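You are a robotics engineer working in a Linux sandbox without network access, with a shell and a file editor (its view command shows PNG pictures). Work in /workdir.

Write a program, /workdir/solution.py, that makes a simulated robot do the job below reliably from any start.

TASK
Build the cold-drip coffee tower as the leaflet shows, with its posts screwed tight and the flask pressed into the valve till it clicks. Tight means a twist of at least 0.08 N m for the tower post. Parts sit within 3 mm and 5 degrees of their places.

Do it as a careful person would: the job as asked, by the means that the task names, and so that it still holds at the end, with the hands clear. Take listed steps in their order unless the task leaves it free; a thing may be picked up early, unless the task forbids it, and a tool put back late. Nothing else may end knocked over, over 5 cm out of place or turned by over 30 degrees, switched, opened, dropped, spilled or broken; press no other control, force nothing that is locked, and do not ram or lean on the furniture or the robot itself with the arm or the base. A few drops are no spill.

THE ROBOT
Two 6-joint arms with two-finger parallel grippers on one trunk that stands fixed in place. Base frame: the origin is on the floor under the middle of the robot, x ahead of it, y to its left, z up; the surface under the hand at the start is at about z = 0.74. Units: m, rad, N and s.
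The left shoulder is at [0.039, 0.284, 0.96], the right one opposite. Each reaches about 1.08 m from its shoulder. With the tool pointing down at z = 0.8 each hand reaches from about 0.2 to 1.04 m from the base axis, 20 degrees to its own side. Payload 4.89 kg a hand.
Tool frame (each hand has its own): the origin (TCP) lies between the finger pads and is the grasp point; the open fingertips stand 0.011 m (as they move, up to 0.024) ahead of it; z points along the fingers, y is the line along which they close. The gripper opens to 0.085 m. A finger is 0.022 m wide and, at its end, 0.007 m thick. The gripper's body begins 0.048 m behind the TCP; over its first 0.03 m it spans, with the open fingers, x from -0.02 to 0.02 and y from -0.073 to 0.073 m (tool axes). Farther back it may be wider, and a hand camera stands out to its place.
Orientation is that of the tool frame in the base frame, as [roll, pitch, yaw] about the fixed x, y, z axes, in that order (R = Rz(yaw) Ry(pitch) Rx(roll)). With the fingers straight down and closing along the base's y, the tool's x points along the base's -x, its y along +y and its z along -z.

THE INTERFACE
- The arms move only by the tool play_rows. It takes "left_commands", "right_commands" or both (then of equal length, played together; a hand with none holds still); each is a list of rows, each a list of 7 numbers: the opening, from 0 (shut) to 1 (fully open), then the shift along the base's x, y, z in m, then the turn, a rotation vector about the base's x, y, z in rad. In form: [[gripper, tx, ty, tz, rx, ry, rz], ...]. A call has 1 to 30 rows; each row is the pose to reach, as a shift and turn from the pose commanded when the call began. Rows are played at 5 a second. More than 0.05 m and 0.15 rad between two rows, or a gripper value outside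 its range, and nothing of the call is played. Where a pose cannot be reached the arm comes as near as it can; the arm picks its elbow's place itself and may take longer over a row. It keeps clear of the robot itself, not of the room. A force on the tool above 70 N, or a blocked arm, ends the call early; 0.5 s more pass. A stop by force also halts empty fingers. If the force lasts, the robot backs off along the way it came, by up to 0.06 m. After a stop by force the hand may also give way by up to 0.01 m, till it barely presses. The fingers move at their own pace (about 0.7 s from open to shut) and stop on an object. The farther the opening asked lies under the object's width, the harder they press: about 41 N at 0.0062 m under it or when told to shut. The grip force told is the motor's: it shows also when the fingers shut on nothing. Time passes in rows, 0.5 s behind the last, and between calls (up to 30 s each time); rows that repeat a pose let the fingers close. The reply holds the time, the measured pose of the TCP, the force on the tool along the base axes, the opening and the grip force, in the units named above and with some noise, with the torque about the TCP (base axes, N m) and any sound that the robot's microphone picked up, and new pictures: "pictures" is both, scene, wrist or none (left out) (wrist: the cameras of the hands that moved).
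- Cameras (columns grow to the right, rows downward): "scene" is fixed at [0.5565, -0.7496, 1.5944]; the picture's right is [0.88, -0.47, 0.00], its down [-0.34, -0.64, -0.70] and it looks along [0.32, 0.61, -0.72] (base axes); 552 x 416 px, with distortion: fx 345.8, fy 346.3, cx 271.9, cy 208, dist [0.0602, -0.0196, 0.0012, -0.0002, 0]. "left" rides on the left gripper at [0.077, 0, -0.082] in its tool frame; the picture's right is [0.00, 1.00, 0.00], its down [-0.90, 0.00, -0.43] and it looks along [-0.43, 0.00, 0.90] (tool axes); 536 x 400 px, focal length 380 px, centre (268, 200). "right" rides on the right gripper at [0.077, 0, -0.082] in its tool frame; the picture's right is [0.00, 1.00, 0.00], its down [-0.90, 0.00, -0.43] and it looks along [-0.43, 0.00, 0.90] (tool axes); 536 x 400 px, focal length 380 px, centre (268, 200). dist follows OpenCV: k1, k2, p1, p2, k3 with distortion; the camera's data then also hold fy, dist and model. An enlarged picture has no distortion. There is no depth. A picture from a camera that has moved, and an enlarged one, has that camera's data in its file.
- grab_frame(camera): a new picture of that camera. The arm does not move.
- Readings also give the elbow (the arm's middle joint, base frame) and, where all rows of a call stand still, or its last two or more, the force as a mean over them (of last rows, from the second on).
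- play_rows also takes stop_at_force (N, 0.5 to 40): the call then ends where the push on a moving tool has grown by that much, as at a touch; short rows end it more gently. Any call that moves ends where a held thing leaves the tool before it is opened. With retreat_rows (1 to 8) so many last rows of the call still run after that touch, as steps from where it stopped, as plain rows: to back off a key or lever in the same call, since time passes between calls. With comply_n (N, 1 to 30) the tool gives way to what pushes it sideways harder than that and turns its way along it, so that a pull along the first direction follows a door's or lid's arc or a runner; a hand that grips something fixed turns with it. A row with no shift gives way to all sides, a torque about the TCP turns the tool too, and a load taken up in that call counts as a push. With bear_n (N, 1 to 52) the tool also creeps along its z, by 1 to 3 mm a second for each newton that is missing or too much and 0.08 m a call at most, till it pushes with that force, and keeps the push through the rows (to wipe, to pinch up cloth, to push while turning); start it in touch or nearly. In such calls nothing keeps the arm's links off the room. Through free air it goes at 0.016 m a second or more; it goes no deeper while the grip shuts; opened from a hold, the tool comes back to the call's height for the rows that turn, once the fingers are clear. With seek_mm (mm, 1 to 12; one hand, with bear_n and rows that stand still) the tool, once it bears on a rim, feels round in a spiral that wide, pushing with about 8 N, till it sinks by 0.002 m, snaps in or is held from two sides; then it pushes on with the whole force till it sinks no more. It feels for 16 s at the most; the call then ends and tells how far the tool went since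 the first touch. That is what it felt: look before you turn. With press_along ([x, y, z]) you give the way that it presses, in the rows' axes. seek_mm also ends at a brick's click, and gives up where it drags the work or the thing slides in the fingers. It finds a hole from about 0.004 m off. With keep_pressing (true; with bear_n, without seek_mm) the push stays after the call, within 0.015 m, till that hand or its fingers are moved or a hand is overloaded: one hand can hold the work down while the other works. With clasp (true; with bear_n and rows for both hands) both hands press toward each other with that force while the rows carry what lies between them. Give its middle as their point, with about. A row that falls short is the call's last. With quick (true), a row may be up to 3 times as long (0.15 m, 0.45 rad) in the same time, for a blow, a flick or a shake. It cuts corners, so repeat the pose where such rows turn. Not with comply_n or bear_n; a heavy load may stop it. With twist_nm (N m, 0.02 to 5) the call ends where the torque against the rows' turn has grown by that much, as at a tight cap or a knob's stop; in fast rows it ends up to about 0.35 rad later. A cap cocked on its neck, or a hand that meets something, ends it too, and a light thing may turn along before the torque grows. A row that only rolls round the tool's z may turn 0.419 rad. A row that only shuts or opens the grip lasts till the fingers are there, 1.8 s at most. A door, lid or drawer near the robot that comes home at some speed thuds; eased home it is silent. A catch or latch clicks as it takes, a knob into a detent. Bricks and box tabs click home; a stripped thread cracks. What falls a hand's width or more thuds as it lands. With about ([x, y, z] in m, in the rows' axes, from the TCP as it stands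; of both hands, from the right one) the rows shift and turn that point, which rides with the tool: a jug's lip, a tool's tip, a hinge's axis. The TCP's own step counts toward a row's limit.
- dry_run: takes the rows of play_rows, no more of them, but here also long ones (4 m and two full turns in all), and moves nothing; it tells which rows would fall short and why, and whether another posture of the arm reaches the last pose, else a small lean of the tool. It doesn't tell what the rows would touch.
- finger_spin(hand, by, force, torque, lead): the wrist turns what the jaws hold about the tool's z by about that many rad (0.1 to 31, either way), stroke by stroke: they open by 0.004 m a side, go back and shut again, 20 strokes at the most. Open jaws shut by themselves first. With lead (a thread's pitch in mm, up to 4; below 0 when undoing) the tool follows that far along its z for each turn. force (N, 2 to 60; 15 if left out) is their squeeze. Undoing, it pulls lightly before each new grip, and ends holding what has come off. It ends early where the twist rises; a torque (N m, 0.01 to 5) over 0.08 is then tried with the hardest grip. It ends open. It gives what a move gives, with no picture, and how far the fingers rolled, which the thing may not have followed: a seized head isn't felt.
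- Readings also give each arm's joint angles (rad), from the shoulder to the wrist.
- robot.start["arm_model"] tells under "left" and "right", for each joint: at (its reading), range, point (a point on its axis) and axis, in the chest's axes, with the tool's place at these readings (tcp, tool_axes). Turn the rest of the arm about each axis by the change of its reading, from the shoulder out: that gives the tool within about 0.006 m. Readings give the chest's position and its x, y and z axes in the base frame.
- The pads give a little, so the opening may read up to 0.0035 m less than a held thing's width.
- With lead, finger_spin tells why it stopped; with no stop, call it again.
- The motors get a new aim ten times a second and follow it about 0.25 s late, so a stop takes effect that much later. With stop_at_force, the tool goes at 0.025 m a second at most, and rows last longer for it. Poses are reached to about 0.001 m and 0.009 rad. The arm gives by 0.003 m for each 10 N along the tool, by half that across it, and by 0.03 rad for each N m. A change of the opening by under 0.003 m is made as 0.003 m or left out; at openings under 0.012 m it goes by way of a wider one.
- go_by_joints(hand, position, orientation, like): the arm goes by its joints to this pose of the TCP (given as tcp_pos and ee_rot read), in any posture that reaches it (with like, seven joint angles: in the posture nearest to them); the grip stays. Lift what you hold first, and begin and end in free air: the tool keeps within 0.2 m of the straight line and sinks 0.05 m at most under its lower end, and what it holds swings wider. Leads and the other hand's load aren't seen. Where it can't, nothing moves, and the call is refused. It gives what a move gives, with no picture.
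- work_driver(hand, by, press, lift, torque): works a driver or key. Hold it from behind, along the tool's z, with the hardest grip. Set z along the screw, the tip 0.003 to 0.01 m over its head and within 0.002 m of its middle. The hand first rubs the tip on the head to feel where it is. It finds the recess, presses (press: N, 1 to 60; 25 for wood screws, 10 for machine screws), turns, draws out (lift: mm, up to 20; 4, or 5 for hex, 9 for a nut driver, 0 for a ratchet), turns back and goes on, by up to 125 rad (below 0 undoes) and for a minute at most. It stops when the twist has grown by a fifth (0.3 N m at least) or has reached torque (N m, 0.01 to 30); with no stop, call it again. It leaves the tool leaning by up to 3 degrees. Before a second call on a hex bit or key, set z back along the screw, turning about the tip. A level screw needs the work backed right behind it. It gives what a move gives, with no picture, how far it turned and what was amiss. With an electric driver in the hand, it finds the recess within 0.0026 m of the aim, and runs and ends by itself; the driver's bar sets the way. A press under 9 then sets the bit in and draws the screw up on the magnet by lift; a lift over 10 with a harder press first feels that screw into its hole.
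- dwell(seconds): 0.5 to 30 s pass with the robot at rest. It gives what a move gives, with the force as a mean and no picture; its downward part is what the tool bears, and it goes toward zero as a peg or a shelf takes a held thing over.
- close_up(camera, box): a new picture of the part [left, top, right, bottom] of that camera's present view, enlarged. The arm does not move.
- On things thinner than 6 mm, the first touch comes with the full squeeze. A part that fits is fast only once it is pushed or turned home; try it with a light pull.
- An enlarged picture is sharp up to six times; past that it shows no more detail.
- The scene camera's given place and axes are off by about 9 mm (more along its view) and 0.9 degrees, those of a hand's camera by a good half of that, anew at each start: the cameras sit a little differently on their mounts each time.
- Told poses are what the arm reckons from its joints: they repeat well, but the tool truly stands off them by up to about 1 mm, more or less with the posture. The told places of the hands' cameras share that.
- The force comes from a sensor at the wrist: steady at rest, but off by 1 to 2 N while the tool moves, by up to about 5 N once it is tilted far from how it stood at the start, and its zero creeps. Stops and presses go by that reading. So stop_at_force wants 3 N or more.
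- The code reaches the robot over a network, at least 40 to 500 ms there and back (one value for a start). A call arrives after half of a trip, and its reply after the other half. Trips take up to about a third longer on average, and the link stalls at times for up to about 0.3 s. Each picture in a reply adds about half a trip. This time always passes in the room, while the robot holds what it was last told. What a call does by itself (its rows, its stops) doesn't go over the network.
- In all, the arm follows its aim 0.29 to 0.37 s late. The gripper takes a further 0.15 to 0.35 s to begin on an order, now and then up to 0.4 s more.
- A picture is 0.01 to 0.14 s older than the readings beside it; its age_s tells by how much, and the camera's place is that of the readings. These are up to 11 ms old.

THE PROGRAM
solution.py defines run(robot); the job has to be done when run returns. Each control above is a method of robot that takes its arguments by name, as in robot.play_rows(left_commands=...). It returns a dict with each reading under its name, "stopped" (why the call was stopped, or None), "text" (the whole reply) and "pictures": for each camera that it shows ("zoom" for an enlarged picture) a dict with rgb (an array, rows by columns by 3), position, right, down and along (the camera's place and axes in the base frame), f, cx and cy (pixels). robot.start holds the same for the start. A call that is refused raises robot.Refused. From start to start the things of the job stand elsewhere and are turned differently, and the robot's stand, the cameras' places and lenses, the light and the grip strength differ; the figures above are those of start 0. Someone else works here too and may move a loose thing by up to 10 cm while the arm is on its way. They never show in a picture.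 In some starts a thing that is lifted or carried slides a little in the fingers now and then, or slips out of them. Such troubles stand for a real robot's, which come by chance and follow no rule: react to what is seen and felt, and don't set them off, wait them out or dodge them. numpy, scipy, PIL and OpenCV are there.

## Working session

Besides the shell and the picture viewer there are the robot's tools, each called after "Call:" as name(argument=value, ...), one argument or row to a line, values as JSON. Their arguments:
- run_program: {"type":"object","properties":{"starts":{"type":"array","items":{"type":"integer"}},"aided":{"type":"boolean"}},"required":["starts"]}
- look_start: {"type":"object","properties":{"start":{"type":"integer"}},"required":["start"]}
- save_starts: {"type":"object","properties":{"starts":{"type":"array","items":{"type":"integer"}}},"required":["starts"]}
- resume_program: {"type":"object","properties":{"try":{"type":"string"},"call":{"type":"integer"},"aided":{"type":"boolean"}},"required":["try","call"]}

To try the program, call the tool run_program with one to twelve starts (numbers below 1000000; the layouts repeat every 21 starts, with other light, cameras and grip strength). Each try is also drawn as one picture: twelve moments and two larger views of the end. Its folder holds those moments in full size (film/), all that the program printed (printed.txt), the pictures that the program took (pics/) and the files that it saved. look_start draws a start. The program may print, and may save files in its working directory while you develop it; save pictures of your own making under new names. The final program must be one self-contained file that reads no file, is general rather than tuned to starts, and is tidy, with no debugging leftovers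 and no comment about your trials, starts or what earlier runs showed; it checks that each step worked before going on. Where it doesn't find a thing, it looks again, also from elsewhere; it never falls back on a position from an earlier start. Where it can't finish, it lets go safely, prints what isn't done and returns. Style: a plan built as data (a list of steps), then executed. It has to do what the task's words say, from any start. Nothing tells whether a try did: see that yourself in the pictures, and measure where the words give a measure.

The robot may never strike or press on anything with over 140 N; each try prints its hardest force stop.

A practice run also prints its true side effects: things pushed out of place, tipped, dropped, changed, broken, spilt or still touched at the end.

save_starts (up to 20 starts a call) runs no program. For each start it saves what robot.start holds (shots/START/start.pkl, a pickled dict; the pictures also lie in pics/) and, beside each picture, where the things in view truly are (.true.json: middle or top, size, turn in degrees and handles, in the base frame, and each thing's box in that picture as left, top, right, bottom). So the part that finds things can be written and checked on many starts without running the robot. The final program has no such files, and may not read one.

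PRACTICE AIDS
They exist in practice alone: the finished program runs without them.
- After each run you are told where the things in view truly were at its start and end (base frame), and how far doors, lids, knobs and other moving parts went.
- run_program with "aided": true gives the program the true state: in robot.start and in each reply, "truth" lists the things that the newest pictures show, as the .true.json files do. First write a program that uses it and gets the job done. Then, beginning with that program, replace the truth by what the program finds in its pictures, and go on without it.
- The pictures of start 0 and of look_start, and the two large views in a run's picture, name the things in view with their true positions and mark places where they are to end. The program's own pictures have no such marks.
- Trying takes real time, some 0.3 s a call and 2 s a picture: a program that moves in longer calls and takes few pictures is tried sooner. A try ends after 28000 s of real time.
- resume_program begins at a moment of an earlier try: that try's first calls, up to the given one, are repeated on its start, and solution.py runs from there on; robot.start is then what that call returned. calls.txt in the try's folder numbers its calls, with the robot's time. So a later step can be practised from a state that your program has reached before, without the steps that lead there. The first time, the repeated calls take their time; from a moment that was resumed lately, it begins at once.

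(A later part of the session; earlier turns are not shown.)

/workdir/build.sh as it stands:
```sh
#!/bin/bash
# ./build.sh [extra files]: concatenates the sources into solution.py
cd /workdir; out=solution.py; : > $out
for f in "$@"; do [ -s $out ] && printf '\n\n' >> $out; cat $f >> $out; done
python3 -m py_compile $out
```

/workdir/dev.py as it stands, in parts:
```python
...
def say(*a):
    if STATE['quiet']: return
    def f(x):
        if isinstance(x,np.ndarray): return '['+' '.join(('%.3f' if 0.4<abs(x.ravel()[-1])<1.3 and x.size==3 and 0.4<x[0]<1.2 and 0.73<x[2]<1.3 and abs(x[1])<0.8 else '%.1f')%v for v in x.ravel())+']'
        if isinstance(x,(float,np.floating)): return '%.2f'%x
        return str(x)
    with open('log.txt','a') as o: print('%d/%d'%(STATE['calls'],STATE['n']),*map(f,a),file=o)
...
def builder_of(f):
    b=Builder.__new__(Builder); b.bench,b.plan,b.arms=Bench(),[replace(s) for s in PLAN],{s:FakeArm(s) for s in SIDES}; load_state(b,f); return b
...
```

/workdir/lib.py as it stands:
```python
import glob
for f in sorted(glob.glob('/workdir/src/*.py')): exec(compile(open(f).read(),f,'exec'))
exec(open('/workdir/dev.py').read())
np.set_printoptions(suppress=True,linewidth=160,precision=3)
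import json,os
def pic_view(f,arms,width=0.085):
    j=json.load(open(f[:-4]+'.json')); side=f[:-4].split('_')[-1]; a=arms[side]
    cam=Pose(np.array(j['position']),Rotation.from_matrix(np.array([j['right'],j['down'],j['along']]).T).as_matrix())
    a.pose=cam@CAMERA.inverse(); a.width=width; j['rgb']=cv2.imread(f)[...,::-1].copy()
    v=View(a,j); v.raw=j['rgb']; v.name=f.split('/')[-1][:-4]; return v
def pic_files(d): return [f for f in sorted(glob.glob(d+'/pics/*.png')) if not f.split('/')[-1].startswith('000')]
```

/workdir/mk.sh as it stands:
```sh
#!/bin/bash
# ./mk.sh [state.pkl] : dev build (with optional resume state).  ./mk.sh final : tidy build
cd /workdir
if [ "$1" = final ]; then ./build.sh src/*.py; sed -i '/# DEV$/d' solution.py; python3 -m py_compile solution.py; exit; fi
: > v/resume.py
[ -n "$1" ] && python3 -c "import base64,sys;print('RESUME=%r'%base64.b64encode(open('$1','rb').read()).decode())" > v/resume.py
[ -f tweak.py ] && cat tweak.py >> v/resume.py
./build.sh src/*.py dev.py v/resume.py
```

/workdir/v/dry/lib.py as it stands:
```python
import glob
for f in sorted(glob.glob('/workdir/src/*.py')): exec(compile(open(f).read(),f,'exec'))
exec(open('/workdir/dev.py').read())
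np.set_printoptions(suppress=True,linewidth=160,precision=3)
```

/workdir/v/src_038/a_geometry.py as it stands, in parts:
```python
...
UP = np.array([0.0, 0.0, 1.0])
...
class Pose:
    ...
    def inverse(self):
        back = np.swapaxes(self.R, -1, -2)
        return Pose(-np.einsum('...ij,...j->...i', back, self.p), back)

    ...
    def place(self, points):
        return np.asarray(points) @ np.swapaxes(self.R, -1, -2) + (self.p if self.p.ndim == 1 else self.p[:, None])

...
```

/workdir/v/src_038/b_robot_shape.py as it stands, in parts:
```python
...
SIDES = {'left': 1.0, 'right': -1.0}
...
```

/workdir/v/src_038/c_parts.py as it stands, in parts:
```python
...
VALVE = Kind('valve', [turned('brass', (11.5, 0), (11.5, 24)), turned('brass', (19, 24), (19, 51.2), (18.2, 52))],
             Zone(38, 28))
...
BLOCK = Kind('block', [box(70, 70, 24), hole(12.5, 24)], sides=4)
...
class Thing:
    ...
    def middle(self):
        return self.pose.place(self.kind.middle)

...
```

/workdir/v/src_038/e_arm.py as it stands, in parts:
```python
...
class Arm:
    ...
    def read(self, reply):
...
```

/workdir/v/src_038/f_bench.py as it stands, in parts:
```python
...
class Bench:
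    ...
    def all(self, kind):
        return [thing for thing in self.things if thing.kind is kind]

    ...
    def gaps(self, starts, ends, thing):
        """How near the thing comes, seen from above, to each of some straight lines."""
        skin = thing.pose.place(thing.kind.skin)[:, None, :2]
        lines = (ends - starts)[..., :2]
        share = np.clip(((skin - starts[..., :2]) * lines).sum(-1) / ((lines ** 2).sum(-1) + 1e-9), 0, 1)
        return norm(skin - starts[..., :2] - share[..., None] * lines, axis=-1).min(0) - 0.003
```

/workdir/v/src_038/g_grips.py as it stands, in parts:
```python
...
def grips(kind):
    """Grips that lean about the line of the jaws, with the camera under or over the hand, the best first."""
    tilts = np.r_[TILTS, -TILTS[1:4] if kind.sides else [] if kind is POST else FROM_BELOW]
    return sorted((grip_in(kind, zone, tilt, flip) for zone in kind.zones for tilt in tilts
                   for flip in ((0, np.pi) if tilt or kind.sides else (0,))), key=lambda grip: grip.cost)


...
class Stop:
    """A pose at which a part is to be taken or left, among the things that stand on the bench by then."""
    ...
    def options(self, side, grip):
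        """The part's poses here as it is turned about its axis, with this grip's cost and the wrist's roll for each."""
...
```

```bash
cd /workdir; grep -h "70 N\|above 70\|overload" runs/027_start13/trace.txt | cut -c1-300; export OMP_NUM_THREADS=1; python3 - <<'EOF'
import json,glob,numpy as np
d='runs/038_start93'
T={int(l.split()[0]):float(l.split()[1]) for l in open(d+'/calls.txt')}
P={}
for f in glob.glob(d+'/pics/*.json'):
    n,side=f.split('/')[-1][:-5].split('_'); 
    if side=='scene': continue
    j=json.load(open(f)); P[int(n)]=(side[0],np.array(j['position']),np.array(j['along']))
print(json.load(open(d+'/pics/006_left.json')))
line=''
for n in sorted(T):
    dt=T[n]-T.get(n-1,0)
    if n in P:
        line+=' #%d t%.0f PIC %s %s'%(n,T[n],P[n][0],(P[n][1]*1000).round().astype(int)); print(line); line=''
    else: line+='%.1f '%dt
EOF
```

```text
288 t826 r play_r 2 [ 0.7 -0.2 -2.9] p [966.2 -26.9 815.7] F [ 0.3 -0.5 -0.9] T [0.09, -0.01, 0.05] w20.3 {'the right forearm leant on something, up to 70 N': '', 'hardest press of base, trunk or arm so far': '69 N'}
{'position': [0.5216, 0.4511, 1.2213], 'right': [-0.0004, 1.0, -0.0001], 'down': [0.9026, 0.0005, 0.4306], 'along': [0.4306, 0.0001, -0.9026], 'f': 380.3, 'cx': 268.0, 'cy': 200.0, 'age_s': 0.027}
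1.7 1.5 3.9 2.9 1.3  #6 t15 PIC l [ 522  451 1221]
1.4 5.4  #9 t24 PIC l [ 522  131 1221]
1.4 4.0 1.3  #13 t36 PIC l [ 856  130 1241]
3.5 1.4  #16 t45 PIC l [ 863  461 1242]
1.4 5.4 2.5  #20 t55 PIC r [ 523 -450 1222]
4.0 1.3  #23 t84 PIC r [ 523 -130 1221]
1.3 5.2 1.3  #27 t97 PIC r [ 856 -130 1243]
1.4 3.0  #30 t103 PIC r [ 865 -460 1242]
5.1 1.4  #33 t114 PIC r [ 770   41 1145]
1.3 7.3  #36 t128 PIC r [ 642   31 1123]
1.3 5.1  #39 t136 PIC r [ 684  152 1145]
5.1  #41 t143 PIC r [727 185 978]
2.9 1.4  #44 t152 PIC r [684  64 967]
1.3 5.1  #47 t160 PIC r [812  75 978]
30.3 6.1 1.3 1.7  #52 t201 PIC l [ 817  178 1145]
4.3 2.1  #55 t209 PIC l [ 689  155 1145]
2.5 3.4  #58 t216 PIC l [ 762   48 1145]
1.8  #60 t220 PIC l [763  48 975]
2.4 1.9  #63 t228 PIC l [689 155 975]
21.7  #65 t255 PIC l [818 178 975]
1.3 1.7 2.9  #69 t265 PIC l [ 389  644 1156]
 #70 t269 PIC r [535  18 930]
2.2 2.7 2.2 1.3  #75 t297 PIC r [536  18 851]
2.3 1.8 2.8  #79 t308 PIC r [ 661 -120  882]
4.3 2.8 2.3 1.4 21.5 1.3 1.7 1.9 4.5  #89 t351 PIC r [ 390 -644 1157]
 #90 t353 PIC l [750 196 943]
2.9 4.5 1.3 2.0 1.5 4.1 2.2  #98 t373 PIC l [ 655  142 1062]
1.8 2.2  #101 t378 PIC r [ 390 -644 1156]
 #102 t380 PIC l [696 166 943]
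1.9 2.6 1.3 2.7 2.3 65.5  #109 t483 PIC l [ 655  142 1062]
2.5 2.4  #112 t490 PIC r [ 390 -644 1156]
 #113 t495 PIC l [ 933  347 1191]
1.3 1.7 2.0  #117 t504 PIC l [ 957  370 1118]
2.0 1.3 3.0  #121 t516 PIC l [ 648  157 1212]
1.3 2.1 1.6 3.9 2.2 1.9 1.8 2.2 1.7 1.8 1.9 2.7  #134 t542 PIC l [ 648  157 1212]
2.8 2.4 64.7 26.4 2.2 2.3 1.3 6.9  #143 t656 PIC l [ 657  261 1193]
1.3  #145 t659 PIC r [ 390 -644 1156]
 #146 t661 PIC l [ 922  400 1191]
4.4 1.9 1.3  #150 t671 PIC l [ 943  426 1118]
5.1 1.3 2.1  #154 t681 PIC l [ 645   24 1212]
3.9 2.2 1.8 1.8 2.1 1.6 1.8 1.8 2.8 1.3 2.7 2.4  #167 t783 PIC l [ 644   24 1213]
2.3 2.6 1.3 6.4 4.5 1.3 1.6  #175 t805 PIC l [ 590  142 1222]
4.3 2.1 1.9  #179 t816 PIC r [ 390 -644 1156]
 #180 t819 PIC l [ 913  460 1191]
1.4 3.5 1.3  #184 t831 PIC l [ 938  439 1119]
1.2 3.4  #187 t837 PIC l [ 741   46 1213]
3.4 1.3 6.6 1.3 6.8 5.3 1.3 4.7 1.2 5.2 1.3 4.9  #200 t881 PIC l [ 742   46 1213]
7.5 3.5 4.6 1.2 1.7 2.1  #207 t906 PIC l [ 570  112 1221]
2.8 1.3  #210 t913 PIC l [ 389  645 1155]
 #211 t922 PIC r [ 648 -334 1005]
1.3 2.5 7.2 2.2 1.3 2.5  #218 t941 PIC r [ 618 -298 1142]
3.1  #220 t946 PIC r [ 616 -604 1086]
1.9 4.2  #223 t954 PIC r [ 553 -500  928]
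6.4  #225 t962 PIC r [ 666 -395 1038]
1.7  #227 t965 PIC r [ 668 -223  983]
4.3  #229 t972 PIC r [ 706    8 1087]
1.4 2.3  #232 t980 PIC l [ 834  320 1085]
1.3  #234 t984 PIC l [869 239 890]
7.1 1.5  #237 t994 PIC l [808 100 928]
2.0  #239 t998 PIC l [968 144 949]
3.2 2.3 1.9  #243 t1009 PIC l [ 389  644 1156]
 #244 t1011 PIC r [ 557 -298 1005]
7.5 5.1 1.3  #248 t1026 PIC r [ 557 -298  926]
2.0 4.3 2.1  #252 t1036 PIC r [ 581   76 1172]
2.5 2.1 2.8  #256 t1045 PIC r [ 580   77 1000]
5.4 1.3 7.5 1.4 3.8 1.3  #263 t1069 PIC r [ 580   77 1172]
1.2  #265 t1074 PIC l [ 389  644 1156]
 #266 t1076 PIC r [ 657 -150  926]
3.1 1.3 3.3 1.4  #271 t1090 PIC r [ 657 -150  846]
1.7 1.6  #274 t1096 PIC r [ 693    4 1172]
4.4 2.2 1.3  #278 t1106 PIC r [ 694    5 1015]
4.9 1.4 1.9 1.7 2.9 7.1  #285 t1128 PIC r [ 694    5 1172]
1.7 4.0 1.3  #289 t1139 PIC r [ 390 -644 1156]
 #290 t1140 PIC l [683 360 882]
5.6 4.6 1.4  #294 t1153 PIC l [715 349 809]
1.9 4.4 1.8  #298 t1163 PIC l [ 631  304 1140]
2.5  #300 t1170 PIC l [ 913  424 1086]
1.4  #302 t1175 PIC l [613 447 965]
1.7  #304 t1181 PIC l [505 559 906]
2.7  #306 t1186 PIC l [452 380 935]
3.0  #308 t1190 PIC l [616 343 923]
6.2 4.7  #311 t1202 PIC l [724 444 903]
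1.7  #313 t1206 PIC l [780 321 953]
4.6  #315 t1212 PIC r [ 390 -644 1156]
 #316 t1214 PIC l [644 324 856]
2.4 5.6 1.3  #320 t1225 PIC l [689 312 790]
1.8 3.3  #323 t1233 PIC l [ 587   78 1149]
1.8 2.7 1.4 3.7 1.4 4.3 1.4  #331 t1256 PIC l [ 587   78 1148]
4.2 1.3  #334 t1263 PIC l [ 656  244 1145]
1.9 4.4  #337 t1271 PIC l [ 390  644 1156]
 #338 t1273 PIC r [ 652 -286  995]
2.5 2.6 3.1  #342 t1282 PIC r [ 652 -286  915]
3.5 1.3  #345 t1291 PIC r [ 694    3 1171]
1.4 3.2 1.4 3.5 1.3 7.2  #352 t1311 PIC r [ 694    3 1171]
1.8 2.0 4.3  #356 t1321 PIC l [ 389  644 1156]
 #357 t1322 PIC r [ 945 -158  966]
2.6 6.5 1.3  #361 t1335 PIC r [ 954 -144  888]
1.8 3.1  #364 t1342 PIC r [ 666  129 1188]
2.0 2.7 1.4 6.4 4.5 1.4  #371 t1362 PIC r [ 666  130 1188]
1.8  #373 t1369 PIC r [411 176 997]
2.2  #375 t1372 PIC r [395 -35 956]
2.4 6.5  #378 t1382 PIC r [ 391 -644 1156]
 #379 t1385 PIC l [633 632 926]
1.7 3.7 2.7 2.3  #384 t1398 PIC l [633 631 846]
1.3 7.4 1.3  #388 t1410 PIC l [ 628  606 1085]
1.8  #390 t1416 PIC l [ 630  300 1140]
2.0  #392 t1419 PIC l [654 446 939]
2.5  #394 t1426 PIC l [758 552 919]
1.3  #396 t1430 PIC l [821 401 916]
1.7  #398 t1435 PIC r [ 391 -644 1156]
 #399 t1438 PIC l [680 443 927]
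1.7 1.9 1.9  #403 t1446 PIC l [679 442 847]
1.3 6.5  #406 t1459 PIC l [ 622   76 1213]
2.7 1.3 1.7 1.8 4.3 2.1 1.3  #414 t1476 PIC l [ 622   76 1213]
2.6 2.4  #417 t1483 PIC l [ 389  645 1156]
 #418 t1486 PIC r [ 634 -317  945]
1.2 4.8 1.4  #422 t1496 PIC r [ 646 -329  866]
1.3 2.7  #425 t1502 PIC r [ 680  130 1247]
13.4 1.9 1.6 2.0 4.5 1.9  #432 t1528 PIC r [ 680  131 1247]
2.3 4.0  #435 t1538 PIC l [ 390  645 1156]
 #436 t1539 PIC r [ 674 -209  930]
3.1 1.4 4.7  #440 t1550 PIC r [ 674 -208  850]
3.4 1.4  #443 t1558 PIC r [ 578  -55 1230]
1.2 16.4 1.3 1.6 1.9 4.6 2.0 1.2  #452 t1590 PIC r [ 576  -54 1231]
5.0 1.4 1.9  #456 t1600 PIC r [ 390 -644 1156]
 #457 t1604 PIC l [924 105 950]
2.7 1.7 2.7  #461 t1613 PIC l [938  75 877]
6.4 5.4 2.6 1.4  #466 t1630 PIC l [ 846  126 1159]
1.8  #468 t1636 PIC l [ 628  217 1086]
2.7  #470 t1640 PIC l [837 196 920]
2.5  #472 t1646 PIC l [978 191 947]
3.0  #474 t1650 PIC l [940  88 947]
4.1  #476 t1656 PIC r [ 390 -644 1156]
 #477 t1660 PIC l [793 114 882]
1.3 3.1 1.4  #481 t1669 PIC l [827 119 809]
1.3 6.0 2.0  #485 t1680 PIC l [ 790  184 1159]
1.8  #487 t1686 PIC l [ 571  274 1086]
2.1  #489 t1690 PIC l [688 290 920]
2.4  #491 t1697 PIC l [786 179 947]
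1.4  #493 t1701 PIC l [899 288 920]
1.7 3.3  #496 t1708 PIC r [ 390 -644 1156]
 #497 t1710 PIC l [799 256 947]
2.7 1.4 4.5  #501 t1720 PIC l [771 235 874]
5.4 1.4  #504 t1740 PIC l [ 606   86 1110]
6.7 1.3 1.6 2.0 4.2 2.8  #511 t1760 PIC l [ 604   86 1110]
2.5 6.2 1.3  #515 t1773 PIC l [ 390  644 1156]
 #516 t1774 PIC r [ 851 -281  967]
3.7 1.8 1.6  #520 t1784 PIC r [ 860 -266  889]
1.7 1.8 2.7  #524 t1792 PIC r [ 702  -54 1142]
1.9  #526 t1797 PIC r [ 699 -361 1087]
1.3 6.3  #529 t1810 PIC r [ 764 -330  933]
2.5  #531 t1814 PIC r [ 656 -217  931]
1.6  #533 t1817 PIC r [ 787 -158  974]
4.6  #535 t1824 PIC l [ 390  644 1156]
 #536 t1826 PIC r [ 810 -220  973]
2.4 5.5 1.4  #540 t1838 PIC r [ 829 -192  900]
1.7 3.9  #543 t1846 PIC r [ 664  104 1258]
1.9 2.7 1.3 4.9 1.3 6.3  #550 t1869 PIC r [ 663  104 1258]
1.3  #552 t1875 PIC r [374  73 957]
```

```bash
cd /workdir; ls runs/038_start93/pics | tail -2; ls runs/036_start48/pics | grep png | sed -n '4,14p' | tr '\n' ' '; ls runs/036_start48/pics | tail -1; tail -1 runs/036_start48/calls.txt; grep -n "\[0. 0. 0.\]" runs/036_start48/trace.txt | head -8 | cut -c1-80; sed -n '280,292p' runs/027_start13/trace.txt >/dev/null; grep -B6 -A3 "leant" runs/027_start13/trace.txt | grep -v " off " | cut -c1-260; grep -l "leant\|hardest press" runs/*/trace.txt
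```

```text
604_left.json
604_left.png
006_left.png 009_left.png 013_left.png 016_left.png 020_right.png 023_right.png 027_right.png 030_right.png 033_right.png 036_right.png 039_right.png 578_right.png
526 1544.1 s play_rows
4:      off [-0.1  0.   0.4] [0. 0. 0.]
9:5 t9 l play_r 1 [0. 0. 0.] p [ 600.   450.3 1139.6] F [ 0.2 -0.9 -1.3] T [0.13
13:7 t14 l play_r 1 [0. 0. 0.] p [ 600.1  130.4 1140. ] F [-0.7  0.3 -0.9] T [-0
19:10 t22 l play_r 1 [0. 0. 0.] p [ 820.3  100.  1139.9] F [-1.3  0.1 -0.4] T [-
23:12 t26 l play_r 1 [0. 0. 0.] p [ 840.   420.4 1140.2] F [-1.6 -0.2 -0.2] T [0
29:15 t35 r play_r 1 [0. 0. 0.] p [ 600.  -449.5 1140.3] F [ 0.6 -0.2 -0.1] T [0
33:17 t39 r play_r 1 [0. 0. 0.] p [ 600.3 -130.  1140.2] F [ 0.8 -0.5  0. ] T [0
39:20 t47 r play_r 1 [0. 0. 0.] p [ 820.2 -100.1 1139.9] F [-0.2  0.4 -0.3] T [-
238 t786 r play_r 2 [ 2.7  1.3 -0.4] p [684.4 258.2 902.9] F [-0.1 -0.7 -1.6] T [0.15, -0.12, 0.02] w20.3 
240 t787 r play_r 2 [ 2.7  1.3 -0.4] p [687.1 259.1 901.7] F [ 0.2 -0.8 -1.2] T [0.13, -0.07, 0.05] w20.3 
242 t788 r play_r 2 [ 2.7  1.3 -0.4] p [690.2 260.1 901.7] F [-0.4 -0.6 -1.7] T [0.15, -0.17, 0.0] w20.3 
244 t789 r play_r 2 [ 2.7  1.3 -0.4] p [691.9 262.1 901.1] F [-0.2 -0.9 -1.8] T [0.19, -0.14, 0.03] w20.3 {'the right forearm leant on something, up to 4 N': ''}
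246 t791 r play_r 3 [-18.8  -8.9   3. ] p [674.2 252.8 904.2] F [ 0.4 -0.6 -1.9] T [0.16, -0.07, 0.04] w20.3 
--
258 t803 r play_r 2 [ 2.8  1.1 -0.1] p [709.7 246.2 908.1] F [-0.9 -0.7 -2.1] T [0.17, -0.26, 0.01] w20.3 
260 t804 r play_r 2 [ 2.8  1.1 -0.1] p [711.8 247.6 907.9] F [-0.4 -1.1 -1.9] T [0.2, -0.19, 0.05] w20.3 
262 t805 r play_r 2 [ 2.8  1.1 -0.1] p [714.4 248.7 907.8] F [-0.6 -1.4 -1.8] T [0.21, -0.21, 0.06] w20.3 
264 t807 r play_r 2 [ 2.8  1.1 -0.1] p [717.3 249.6 908.4] F [-0.4 -0.8 -1.4] T [0.13, -0.15, 0.02] w20.3 {'the right forearm leant on something, up to 4 N': ''}
266 t808 r play_r 3 [-22.4  -8.5   0.4] p [695.7 240.9 907.6] F [ 0.1 -0.9 -2. ] T [0.2, -0.13, 0.07] w20.3 
268 t814 r play_r 20 [ 262.5 -268.5  -83.9] p [957.3 -27.2 824.3] F [ 0.5  0.  -1.1] T [0.07, -0.01, 0.05] w20.3 
270 t815 r play_r 2 [ 0.7 -0.2 -2.9] p [958.4 -26.8 821.3] F [ 0.3 -0.2 -0.9] T [0.07, -0.02, 0.03] w20.3 
272 t817 r play_r 2 [ 0.7 -0.2 -2.9] p [959.1 -27.7 818.3] F [ 0.7 -0.3 -0.8] T [0.07, 0.02, 0.08] w20.3 
274 t818 r play_r 2 [ 0.7 -0.2 -2.9] p [959.7 -28.1 817.8] F [ 0.3 -0.5 -1. ] T [0.11, -0.01, 0.05] w20.3 {'the right forearm leant on something, up to 10 N': ''}
276 t819 r play_r 2 [ 0.7 -0.2 -2.9] p [961.1 -27.7 817.6] F [ 0.1 -0.6 -1. ] T [0.11, -0.05, 0.03] w20.3 {'the right forearm leant on something, up to 17 N': ''}
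278 t820 r play_r 2 [ 0.7 -0.2 -2.9] p [961.7 -27.7 817.4] F [ 0.6 -0.4 -1. ] T [0.08, 0.0, 0.07] w20.3 {'the right forearm leant on something, up to 26 N': ''}
280 t822 r play_r 2 [ 0.7 -0.2 -2.9] p [962.3 -27.3 816.4] F [ 0.2 -0.1 -1.1] T [0.07, -0.04, 0.02] w20.3 {'the right forearm leant on something, up to 32 N': '', 'hardest press of base, trunk or arm so far': '32 N'}
282 t823 r play_r 2 [ 0.7 -0.2 -2.9] p [963.6 -27.7 816. ] F [ 0.4 -0.5 -1. ] T [0.09, -0.01, 0.05] w20.3 {'the right forearm leant on something, up to 40 N': '', 'hardest press of base, trunk or arm so far': '40 N'}
284 t824 r play_r 2 [ 0.7 -0.2 -2.9] p [964.8 -26.8 815.9] F [ 0.3 -0.3 -1. ] T [0.08, -0.03, 0.04] w20.3 {'the right forearm leant on something, up to 50 N': '', 'hardest press of base, trunk or arm so far': '50 N'}
286 t825 r play_r 2 [ 0.7 -0.2 -2.9] p [965.7 -26.  815.8] F [ 0.2 -0.3 -1. ] T [0.08, -0.03, 0.03] w20.3 {'the right forearm leant on something, up to 61 N': '', 'hardest press of base, trunk or arm so far': '61 N'}
288 t826 r play_r 2 [ 0.7 -0.2 -2.9] p [966.2 -26.9 815.7] F [ 0.3 -0.5 -0.9] T [0.09, -0.01, 0.05] w20.3 {'the right forearm leant on something, up to 70 N': '', 'hardest press of base, trunk or arm so far': '69 N'}
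290 t829 r play_r 2 [ 0.7 -0.2 -2.9] p [966.3 -23.3 826.2] F [ 0.6  0.  -1. ] T [0.07, 0.0, 0.06] w20.3 {'the right forearm leant on something, up to 71 N': '', 'hardest press of base, trunk or arm so far': '71 N'}
292 t830 r play_r 2 [ 0.7 -0.2 -2.9] p [967.4 -23.1 822.9] F [ 0.7 -0.7 -1.1] T [0.14, 0.01, 0.1] w20.3 {'hardest press of base, trunk or arm so far': '71 N'}
294 t831 r play_r 2 [ 0.7 -0.2 -2.9] p [967.8 -23.5 821.1] F [ 0.5 -0.3 -1. ] T [0.08, 0.0, 0.07] w20.3 {'the right forearm leant on something, up to 5 N': '', 'hardest press of base, trunk or arm so far': '71 N'}
296 t833 r play_r 2 [ 0.7 -0.2 -2.9] p [968.7 -23.4 820.3] F [ 0.7 -0.2 -1.1] T [0.09, 0.01, 0.07] w20.3 {'the right forearm leant on something, up to 12 N': '', 'hardest press of base, trunk or arm so far': '71 N'}
298 t834 r play_r 2 [ 0.7 -0.2 -2.9] p [969.9 -22.7 820.3] F [ 0.5 -0.1 -1. ] T [0.07, -0.01, 0.06] w20.3 {'the right forearm leant on something, up to 20 N': '', 'hardest press of base, trunk or arm so far': '71 N'}
300 t835 r play_r 2 [ 0.7 -0.2 -2.9] p [970.4 -22.5 820. ] F [ 0.6 -0.2 -0.8] T [0.05, 0.03, 0.08] w20.3 {'the right forearm leant on something, up to 28 N': '', 'hardest press of base, trunk or arm so far': '71 N'}
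302 t836 r play_r 2 [-12.9  -5.6   4.2] p [956.8 -29.4 816.5] F [ 1.  -0.6 -1.1] T [0.13, 0.04, 0.13] w20.3 {'the right forearm leant on something, up to 28 N': '', 'hardest press of base, trunk or arm so far': '71 N'}
307 t845 r play_r 16 [ -60.8 -235.    57.9] p [ 896.2 -264.2  874.3] F [ 0.  -1.5 -1.2] T [0.08, -0.08, 0.15] w20.3 {'the right forearm leant on something, up to 28 N': '', 'hardest press of base, trunk or arm so far': '71 N'}
309 t846 r play_r 2 [-0.5  3.  -0. ] p [ 895.7 -261.6  873.2] F [-0.2 -1.3 -0.9] T [0.07, -0.09, 0.15] w20.3 {'hardest press of base, trunk or arm so far': '71 N'}
--
329 t859 r play_r 2 [-0.5  3.  -0. ] p [ 890.8 -231.7  873.7] F [-0.2 -1.2 -1.2] T [0.05, -0.11, 0.14] w20.3 {'hardest press of base, trunk or arm so far': '71 N'}
331 t860 r play_r 2 [-0.5  3.  -0. ] p [ 890.2 -228.7  873.3] F [-0.2 -1.7 -0.9] T [0.11, -0.1, 0.19] w20.3 {'hardest press of base, trunk or arm so far': '71 N'}
333 t861 r play_r 2 [-0.5  3.  -0. ] p [ 889.3 -226.1  873.4] F [-0.3 -1.2 -1.1] T [0.05, -0.13, 0.15] w20.3 {'hardest press of base, trunk or arm so far': '71 N'}
335 t862 r play_r 2 [-0.5  3.  -0. ] p [ 889.2 -222.8  873.7] F [-0.2 -1.6 -1.2] T [0.08, -0.11, 0.17] w20.3 {'the right forearm leant on something, up to 5 N': '', 'hardest press of base, trunk or arm so far': '71 N'}
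337 t864 r play_r 4 [  7.1 -41.4   0. ] p [ 896.5 -264.3  873.3] F [ 0.2 -1.2 -1.2] T [0.04, -0.06, 0.12] w20.3 {'the right forearm leant on something, up to 5 N': '', 'hardest press of base, trunk or arm so far': '71 N'}
runs/022_start2/trace.txt
runs/024_start13/trace.txt
runs/027_start13/trace.txt
runs/028_start13/trace.txt
```

```bash
cd /workdir; export OMP_NUM_THREADS=1
./mk.sh; grep -c "say(" solution.py
```

```text
27
```

Call:
run_program(
  starts=[93],
  aided=true,
)

```text
start 93: the program ran to its end; ended at 1554 s after 444 calls; force stops 0; side effects: none; picture: runs/039_start93/film.png
truly, at the start (base frame, m): weighted tower base middle [0.761, 0.124, 0.752], turned -86.0 degrees; brass finial middle [0.611, 0.003, 0.751], turned 36.0 degrees; brass finial middle [0.926, 0.1, 0.751], turned -169.0 degrees; brass finial middle [0.605, -0.29, 0.751], turned -53.0 degrees; large cup holder middle [0.771, 0.345, 0.747], turned 11.0 degrees; small cup holder middle [0.697, 0.553, 0.747], turned 39.0 degrees; glass carafe middle [0.708, -0.384, 0.79], turned 153.0 degrees; china funnel middle [0.634, -0.075, 0.751], turned -44.0 degrees; grounds cup middle [0.645, -0.207, 0.789], turned -16.0 degrees; drip spreader middle [0.925, -0.191, 0.762], turned -89.0 degrees; drip valve middle [0.831, -0.314, 0.766], turned -16.0 degrees; flask lid middle [0.734, -0.052, 0.75], turned -178.0 degrees; tower post middle [0.917, 0.456, 0.894], turned -80.0 degrees; tower post middle [0.926, 0.402, 0.894], turned -80.0 degrees; tower post middle [0.936, 0.348, 0.894], turned -80.0 degrees; water flask middle [0.891, 0.014, 0.781], turned 117.0 degrees
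truly, at the end (base frame, m): weighted tower base middle [0.667, 0.079, 0.752], turned -90.0 degrees; brass finial middle [0.63, 0.015, 1.053], turned 33.0 degrees; brass finial middle [0.741, 0.079, 1.053], turned -173.0 degrees; brass finial middle [0.63, 0.143, 1.053], turned -24.0 degrees; large cup holder middle [0.658, 0.095, 0.899], turned 30.0 degrees; small cup holder middle [0.658, 0.096, 1.034], turned 30.0 degrees; glass carafe middle [0.668, 0.08, 0.808], turned -168.0 degrees; china funnel middle [0.668, 0.08, 0.861], turned -34.0 degrees; grounds cup middle [0.666, 0.08, 0.937], turned 8.0 degrees; drip spreader middle [0.667, 0.08, 0.983], turned -61.0 degrees; drip valve middle [0.809, -0.236, 0.759], turned 72.0 degrees; flask lid middle [0.734, -0.052, 0.75], turned -178.0 degrees; tower post middle [0.741, 0.079, 0.905], turned -108.0 degrees; tower post middle [0.63, 0.015, 0.905], turned -103.0 degrees; tower post middle [0.63, 0.143, 0.905], turned -87.0 degrees; water flask middle [0.891, 0.014, 0.781], turned 117.0 degrees
put the cup in the large holder: the cup slipped out of the fingers
put the valve in the small holder: the valve slipped out of the fingers
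put the valve in the small holder: no grip takes the valve to its place
put the valve in the small holder: no grip takes the valve to its place
put the valve in the small holder: no grip takes the valve to its place
put the valve in the small holder: no grip takes the valve to its place
put the valve in the small holder: no grip takes the valve to its place
put the valve in the small holder: no grip takes the valve to its place
not done: put the valve in the small holder; check the funnel once more; press the flask into the valve till it clicks; put the lid on the flask; check the funnel a last time; move the hands clear
```

```bash
cd /workdir; d=runs/039_start93; awk '/step 18/{f=1} f' $d/log.txt | grep -v "true-est [a-z]" | cut -c1-170 | head -60; ls $d | grep -E "state18|fit1[0-3]" | tr '\n' ' '; sed -n 1,30p $d/log.txt | cut -c1-160
```

```text
371/102 == step 18 put the valve in the small holder t 1339.90 cpu 131 MB 274
371/102 take valve right tilt 12.00 over
377/104 locate valve [-0.2 0.5 -0.0] tilt 0.00 spin 0.00 merits 0.77 0.77
380/104   width 38.20 force [-1.6 0.0 -0.3]
381/105     true-est *valve [ 0.3 -0.5 -0. ] t0
381/105   stands 0.76 [0.1 -0.1 0.0] 0.76 0.34 0.29 0.24 0.38
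383/105 TROUBLE the valve slipped out of the fingers 
383/105 == step 18 put the valve in the small holder t 1374.60 cpu 133 MB 274
393/110 found again valve [0.809 -0.236 0.759] tilt 90.00 moved 0.13
393/110     true-est [0.2 -0.4 -0.0] true tilt 90
393/110 TROUBLE no grip takes the valve to its place 
393/110 == step 18 put the valve in the small holder t 1400.70 cpu 139 MB 274
403/115 found again valve [0.809 -0.236 0.759] tilt 90.00 moved 0.50
403/115     true-est [-0.1 -0.3 -0.0] true tilt 90
403/115 TROUBLE no grip takes the valve to its place 
403/115 == step 18 put the valve in the small holder t 1430.50 cpu 146 MB 274
413/120 found again valve [0.809 -0.236 0.759] tilt 90.00 moved 0.18
413/120     true-est [0.1 -0.4 -0.0] true tilt 90
413/120 TROUBLE no grip takes the valve to its place 
413/120 == step 18 put the valve in the small holder t 1459.10 cpu 152 MB 274
423/125 found again valve [0.809 -0.236 0.759] tilt 90.00 moved 0.20
423/125     true-est [0.2 -0.4 -0.0] true tilt 90
423/125 TROUBLE no grip takes the valve to its place 
423/125 == step 18 put the valve in the small holder t 1487.70 cpu 158 MB 274
433/130 found again valve [0.809 -0.235 0.759] tilt 90.00 moved 0.29
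433/130     true-est [0.1 -0.5 -0.0] true tilt 90
433/130 TROUBLE no grip takes the valve to its place 
433/130 == step 18 put the valve in the small holder t 1515.90 cpu 164 MB 274
443/135 found again valve [0.809 -0.236 0.759] tilt 90.00 moved 0.39
443/135     true-est [0.1 -0.4 -0.0] true tilt 90
443/135 TROUBLE no grip takes the valve to its place 
fit100_080.jpg fit101_081.jpg fit101_082.jpg fit101_083.jpg fit102_084.jpg fit104_085.jpg fit105_086.jpg fit110_087.jpg fit115_088.jpg fit120_089.jpg fit125_090.jpg fit130_091.jpg fit135_092.jpg state18_371.pkl state18_383.pkl state18_393.pkl state18_403.pkl state18_413.pkl state18_423.pkl state18_433.pkl 0/0 == step 0 find the parts t 0.00 cpu 1 MB 88
47/20 mounts [-7.6 -1.9 -0.8] [-2.2 -6.6 5.4] [('flask', [0.891, 0.014]), ('block', [0.74, -0.27])]
47/20 == step 1 set the base in its place t 161.70 cpu 40 MB 274
47/20 site [0.660 0.080 0.740] from [0.761 0.124 0.740]
47/20 take finial right tilt 0.00 under
51/22 locate finial [-0.0 0.2 0.0] tilt 0.00 spin -0.00 merits 0.96 0.96
54/22   width 17.60 force [0.2 0.1 -0.3]
55/23     true-est *finia [-0.1 -0.2  0.4] t1
55/23   stands 0.71 [-0.3 0.1 0.0] 0.71 0.41 0.39 0.33 0.33
58/24     true-est *finia [-0.3 -0.6  0.5] t1
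58/24   hold 0.94
61/24 set down finial [0.730 -0.155 0.740] 0.00 [0.7 0.5 -0.1]
67/26 locate base [0.2 -0.3 0.0] tilt 0.00 spin 0.03 merits 0.98 0.98 0.77 0.72
69/26 recess at [-0.1 0.3 -0.3] left tilt 0.00
74/27 base now [3.0 -2.4 0.0]
74/27 == step 2 stand the first post in its hole t 285.40 cpu 86 MB 274
74/27 take post left tilt 25.00 over
77/29 locate post [-0.2 -0.6 -0.0] tilt 0.00 spin -0.00 merits 1.00 1.00
80/29   width 13.00 force [-0.9 -2.4 0.3]
81/30     true-est *post [-0.4  0.4 -0.5] t0
81/30   stands 0.92 [-0.1 0.2 -0.1] 0.92 0.56 0.69 0.46 0.42
84/31     true-est *post [-0.6  0.4 -0.1] t0
84/31   hold 0.87
84/31   tower [-0.5 0.1] 0.01 support 1.00 99
84/31   tower [-0.6 0.2] 0.01 support 1.00 99
88/31   gauge [0.3 -0.3 0.1]
92/31   lower True [-0.1 0.2 -0.2] push [-0.1 0.3 3.6]
96/32 confirm post [-0.3 0.3 -0.0] merit 0.89 0.87 45
96/32 == step 3 screw the first post tight t 355.10 cpu 88 MB 274
100/32 screwed left the twist at the wrist rose to the torque asked for 18.69 [-0.3 1.5 -3.8]
```

View /workdir/runs/039_start93/film.png

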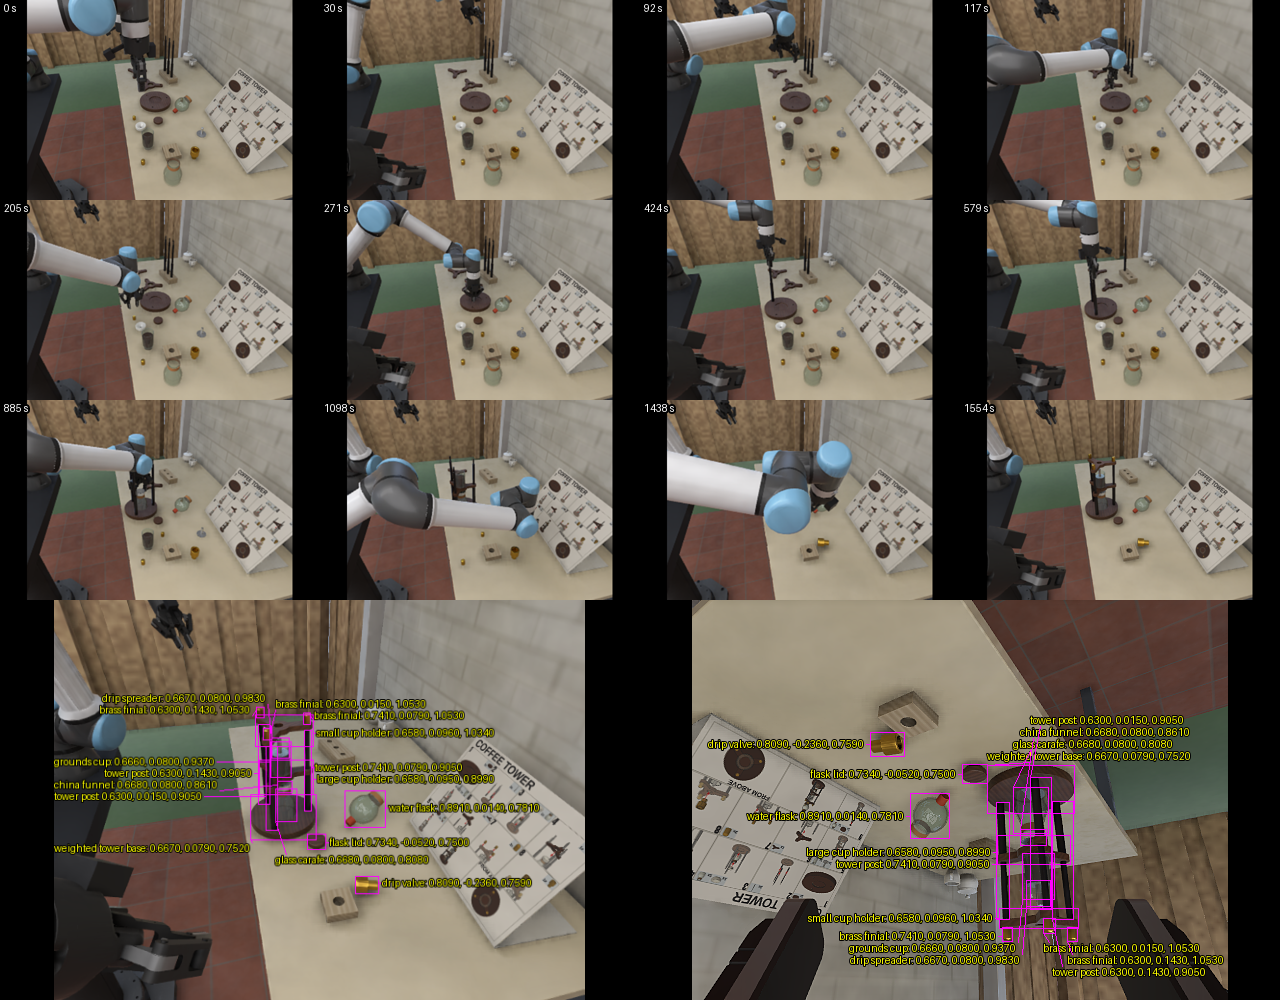

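```bash
cd /workdir; export OMP_NUM_THREADS=1; sed -n '/^def builder_of/,$p' dev.py; cat dry_fall.py | head -40; cat > v/g1.py <<'EOF'
import sys
exec(open('lib.py').read())
b=builder_of('runs/039_start93/state18_393.pkl'); bench=b.bench
v=bench.all(VALVE)[0]; v.state='loose'; k=bench.all(BLOCK)[0]
print('valve',v.pose.p,v.pose.axis,'block',k.pose.p,np.degrees(k.pose.yaw),'gap',bench.gaps(v.middle,v.middle[None],k))
print('local',k.pose.inverse().place(np.array([v.pose.p,v.pose.place(UP*0.052)])))
for name,others in (('all',None),('no block',k)):
    if others: bench.things.remove(k)
    st=Stop(bench,v,v.pose,True)
    print(name,[(s[0],int(round(np.degrees(np.arccos(-g.tool.R[2,2])))),round(float(st.options(s,g)[1].min()),2)) for g in grips(VALVE) for s in SIDES if st.options(s,g)[1].min()<np.inf])
EOF
python3 v/g1.py
```

```text
def builder_of(f):
    b=Builder.__new__(Builder); b.bench,b.plan,b.arms=Bench(),[replace(s) for s in PLAN],{s:FakeArm(s) for s in SIDES}; load_state(b,f); return b
def plan_view(bench,marks=(),size=700):
    im=np.full((int(size*.62),size,3),230,np.uint8); k=size/1.5
    px=lambda p:np.c_[(0.85-p[:,1])*k,(1.3-p[:,0])*k].round().astype(np.int32)
    cv2.polylines(im,[px(bench.edge)],True,(0,0,0))
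    for t in bench.present():
        for s in t.kind.solids: cv2.polylines(im,[cv2.convexHull(px(t.pose.place(s.points)))],True,(160,60,0))
        cv2.putText(im,t.kind.name[:3],tuple(px(t.middle[None])[0].tolist()),0,0.4,(0,0,200))
    for m in marks: cv2.polylines(im,[px(np.atleast_2d(m))],False,(0,160,0),2) if np.ndim(m)>1 else cv2.circle(im,tuple(px(m[None])[0].tolist()),3,(255,0,0),-1)
    return im
def desc(m): return '%s%d%s:%.1f'%(m.side[0],np.degrees(np.arccos(-m.grip.tool.R[2,2])).round(),'u' if m.grip.tool.R[2,0]<=0 else 'o',m.cost) if m else 'NONE'
def verify(b,thing,views):
    tr=[x for x in views[-1].arm.reply.get('truth') or [] if KINDS.get(x['name']) is thing.kind]
    if tr: x=min(tr,key=lambda x:norm(x['centre']-thing.middle)); say('    true-est',(x['centre']-thing.middle)/MM,'true tilt',x['tilt'])
    show(views[-1],[thing],b.bench.present(thing))
"""dry_fall.py KIND N [seed]: the part lies fallen at N random places; can the step be done?"""
import sys
args=sys.argv[1:]; sys.argv=sys.argv[:1]
exec(open('dry.py').read().split('for S in map')[0])
def search(s,t,v):
    if t.pose.tilt>0.01 and abs(t.pose.tilt-TIPPING)<0.05: t.pose=Pose(np.r_[t.middle[:2],TABLE])
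    t.state='loose'; return True
Bench.search=search; Bench.review=lambda *a:None; verify=lambda *a:None
rng=np.random.default_rng(int(args[2]) if len(args)>2 else 0)
for name in args[0].split(','):
  kind=ALLK[name]; print(name,'stances',[int(np.degrees(s.tilt).round()) for s in kind.stances])
  for trial in range(int(args[1])):
    S=rng.choice([2,5]); k=rng.choice([i for i,s in enumerate(PLAN) if s.part is kind and s.onto])
    f=sorted(glob.glob('runs/023_start%d/state%02d_*.pkl'%(S,k-sum(s.action is Builder.inspect for s in PLAN[:k]))))[0]
    R=Fake(pickle.load(open('shots/%d/start.pkl'%S,'rb'))); R.o={}; OUT=[]; t0=time.process_time()
    b=Builder(R,PLAN); load_state(b,f)
    for arm in b.arms.values(): arm.shift(Pose(np.r_[arm.pose.p[:2],1.2],arm.pose.R),0.04)
    b.park(*b.arms.values())
    t=next_part(b.bench,PLAN[k]); fallen=[s for s in kind.stances if s.tilt>0.01]
    for _ in range(1000):
        st=fallen[rng.integers(len(fallen))]; c=np.array([*rng.uniform([0.58,-0.35],[1.0,0.45]),0]); pose=Pose(c,yawed(rng.uniform(0,6.28)))@st.shifted(-st.place(kind.middle)*[1,1,0])
        if depth_outside(pose.place(kind.points),b.bench.drums(t)).min()>0.002 and b.bench.margin(pose.place(kind.points)).min()>0: break
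    t.pose=pose; gap=depth_outside(pose.place(kind.points),b.bench.drums(t)).min(); im=plan_view(b.bench); res=''
    for a in range(3):
        try: PLAN[k].action(b,PLAN[k]); res+=' OK'; break
        except Trouble as e:
            res+=' ['+str(e)[:40]+']'; b.recover()
    print('  S%d k%d'%(S,k),c[:2].round(2),'tilt %d gap %d'%(np.degrees(pose.tilt),gap/MM),','.join(o.split()[-1] for o in OUT),res,'cpu %.0f'%(time.process_time()-t0),flush=True)
    if not res.endswith('OK'): cv2.imwrite('v/fall_%s_%d.png'%(name[:3],trial),im[...,::-1])
valve [ 0.834 -0.244  0.759] [-0.949  0.314 -0.   ] block [ 0.74 -0.27  0.74] 90.12298416151211 gap [0.031]
local [[ 0.026 -0.094  0.019]
 [ 0.043 -0.044  0.019]]
all []
no block [('r', 45, 0.53), ('r', 55, 0.51), ('r', 65, 0.48), ('r', 35, 2.21), ('r', 75, 0.43), ('r', 45, 1.92), ('r', 90, 0.33), ('r', 105, 0.44), ('r', 55, 1.75), ('r', 115, 1.05), ('r', 65, 1.66), ('r', 75, 1.64), ('r', 90, 1.69), ('r', 105, 2.05), ('r', 115, 2.31)]
```

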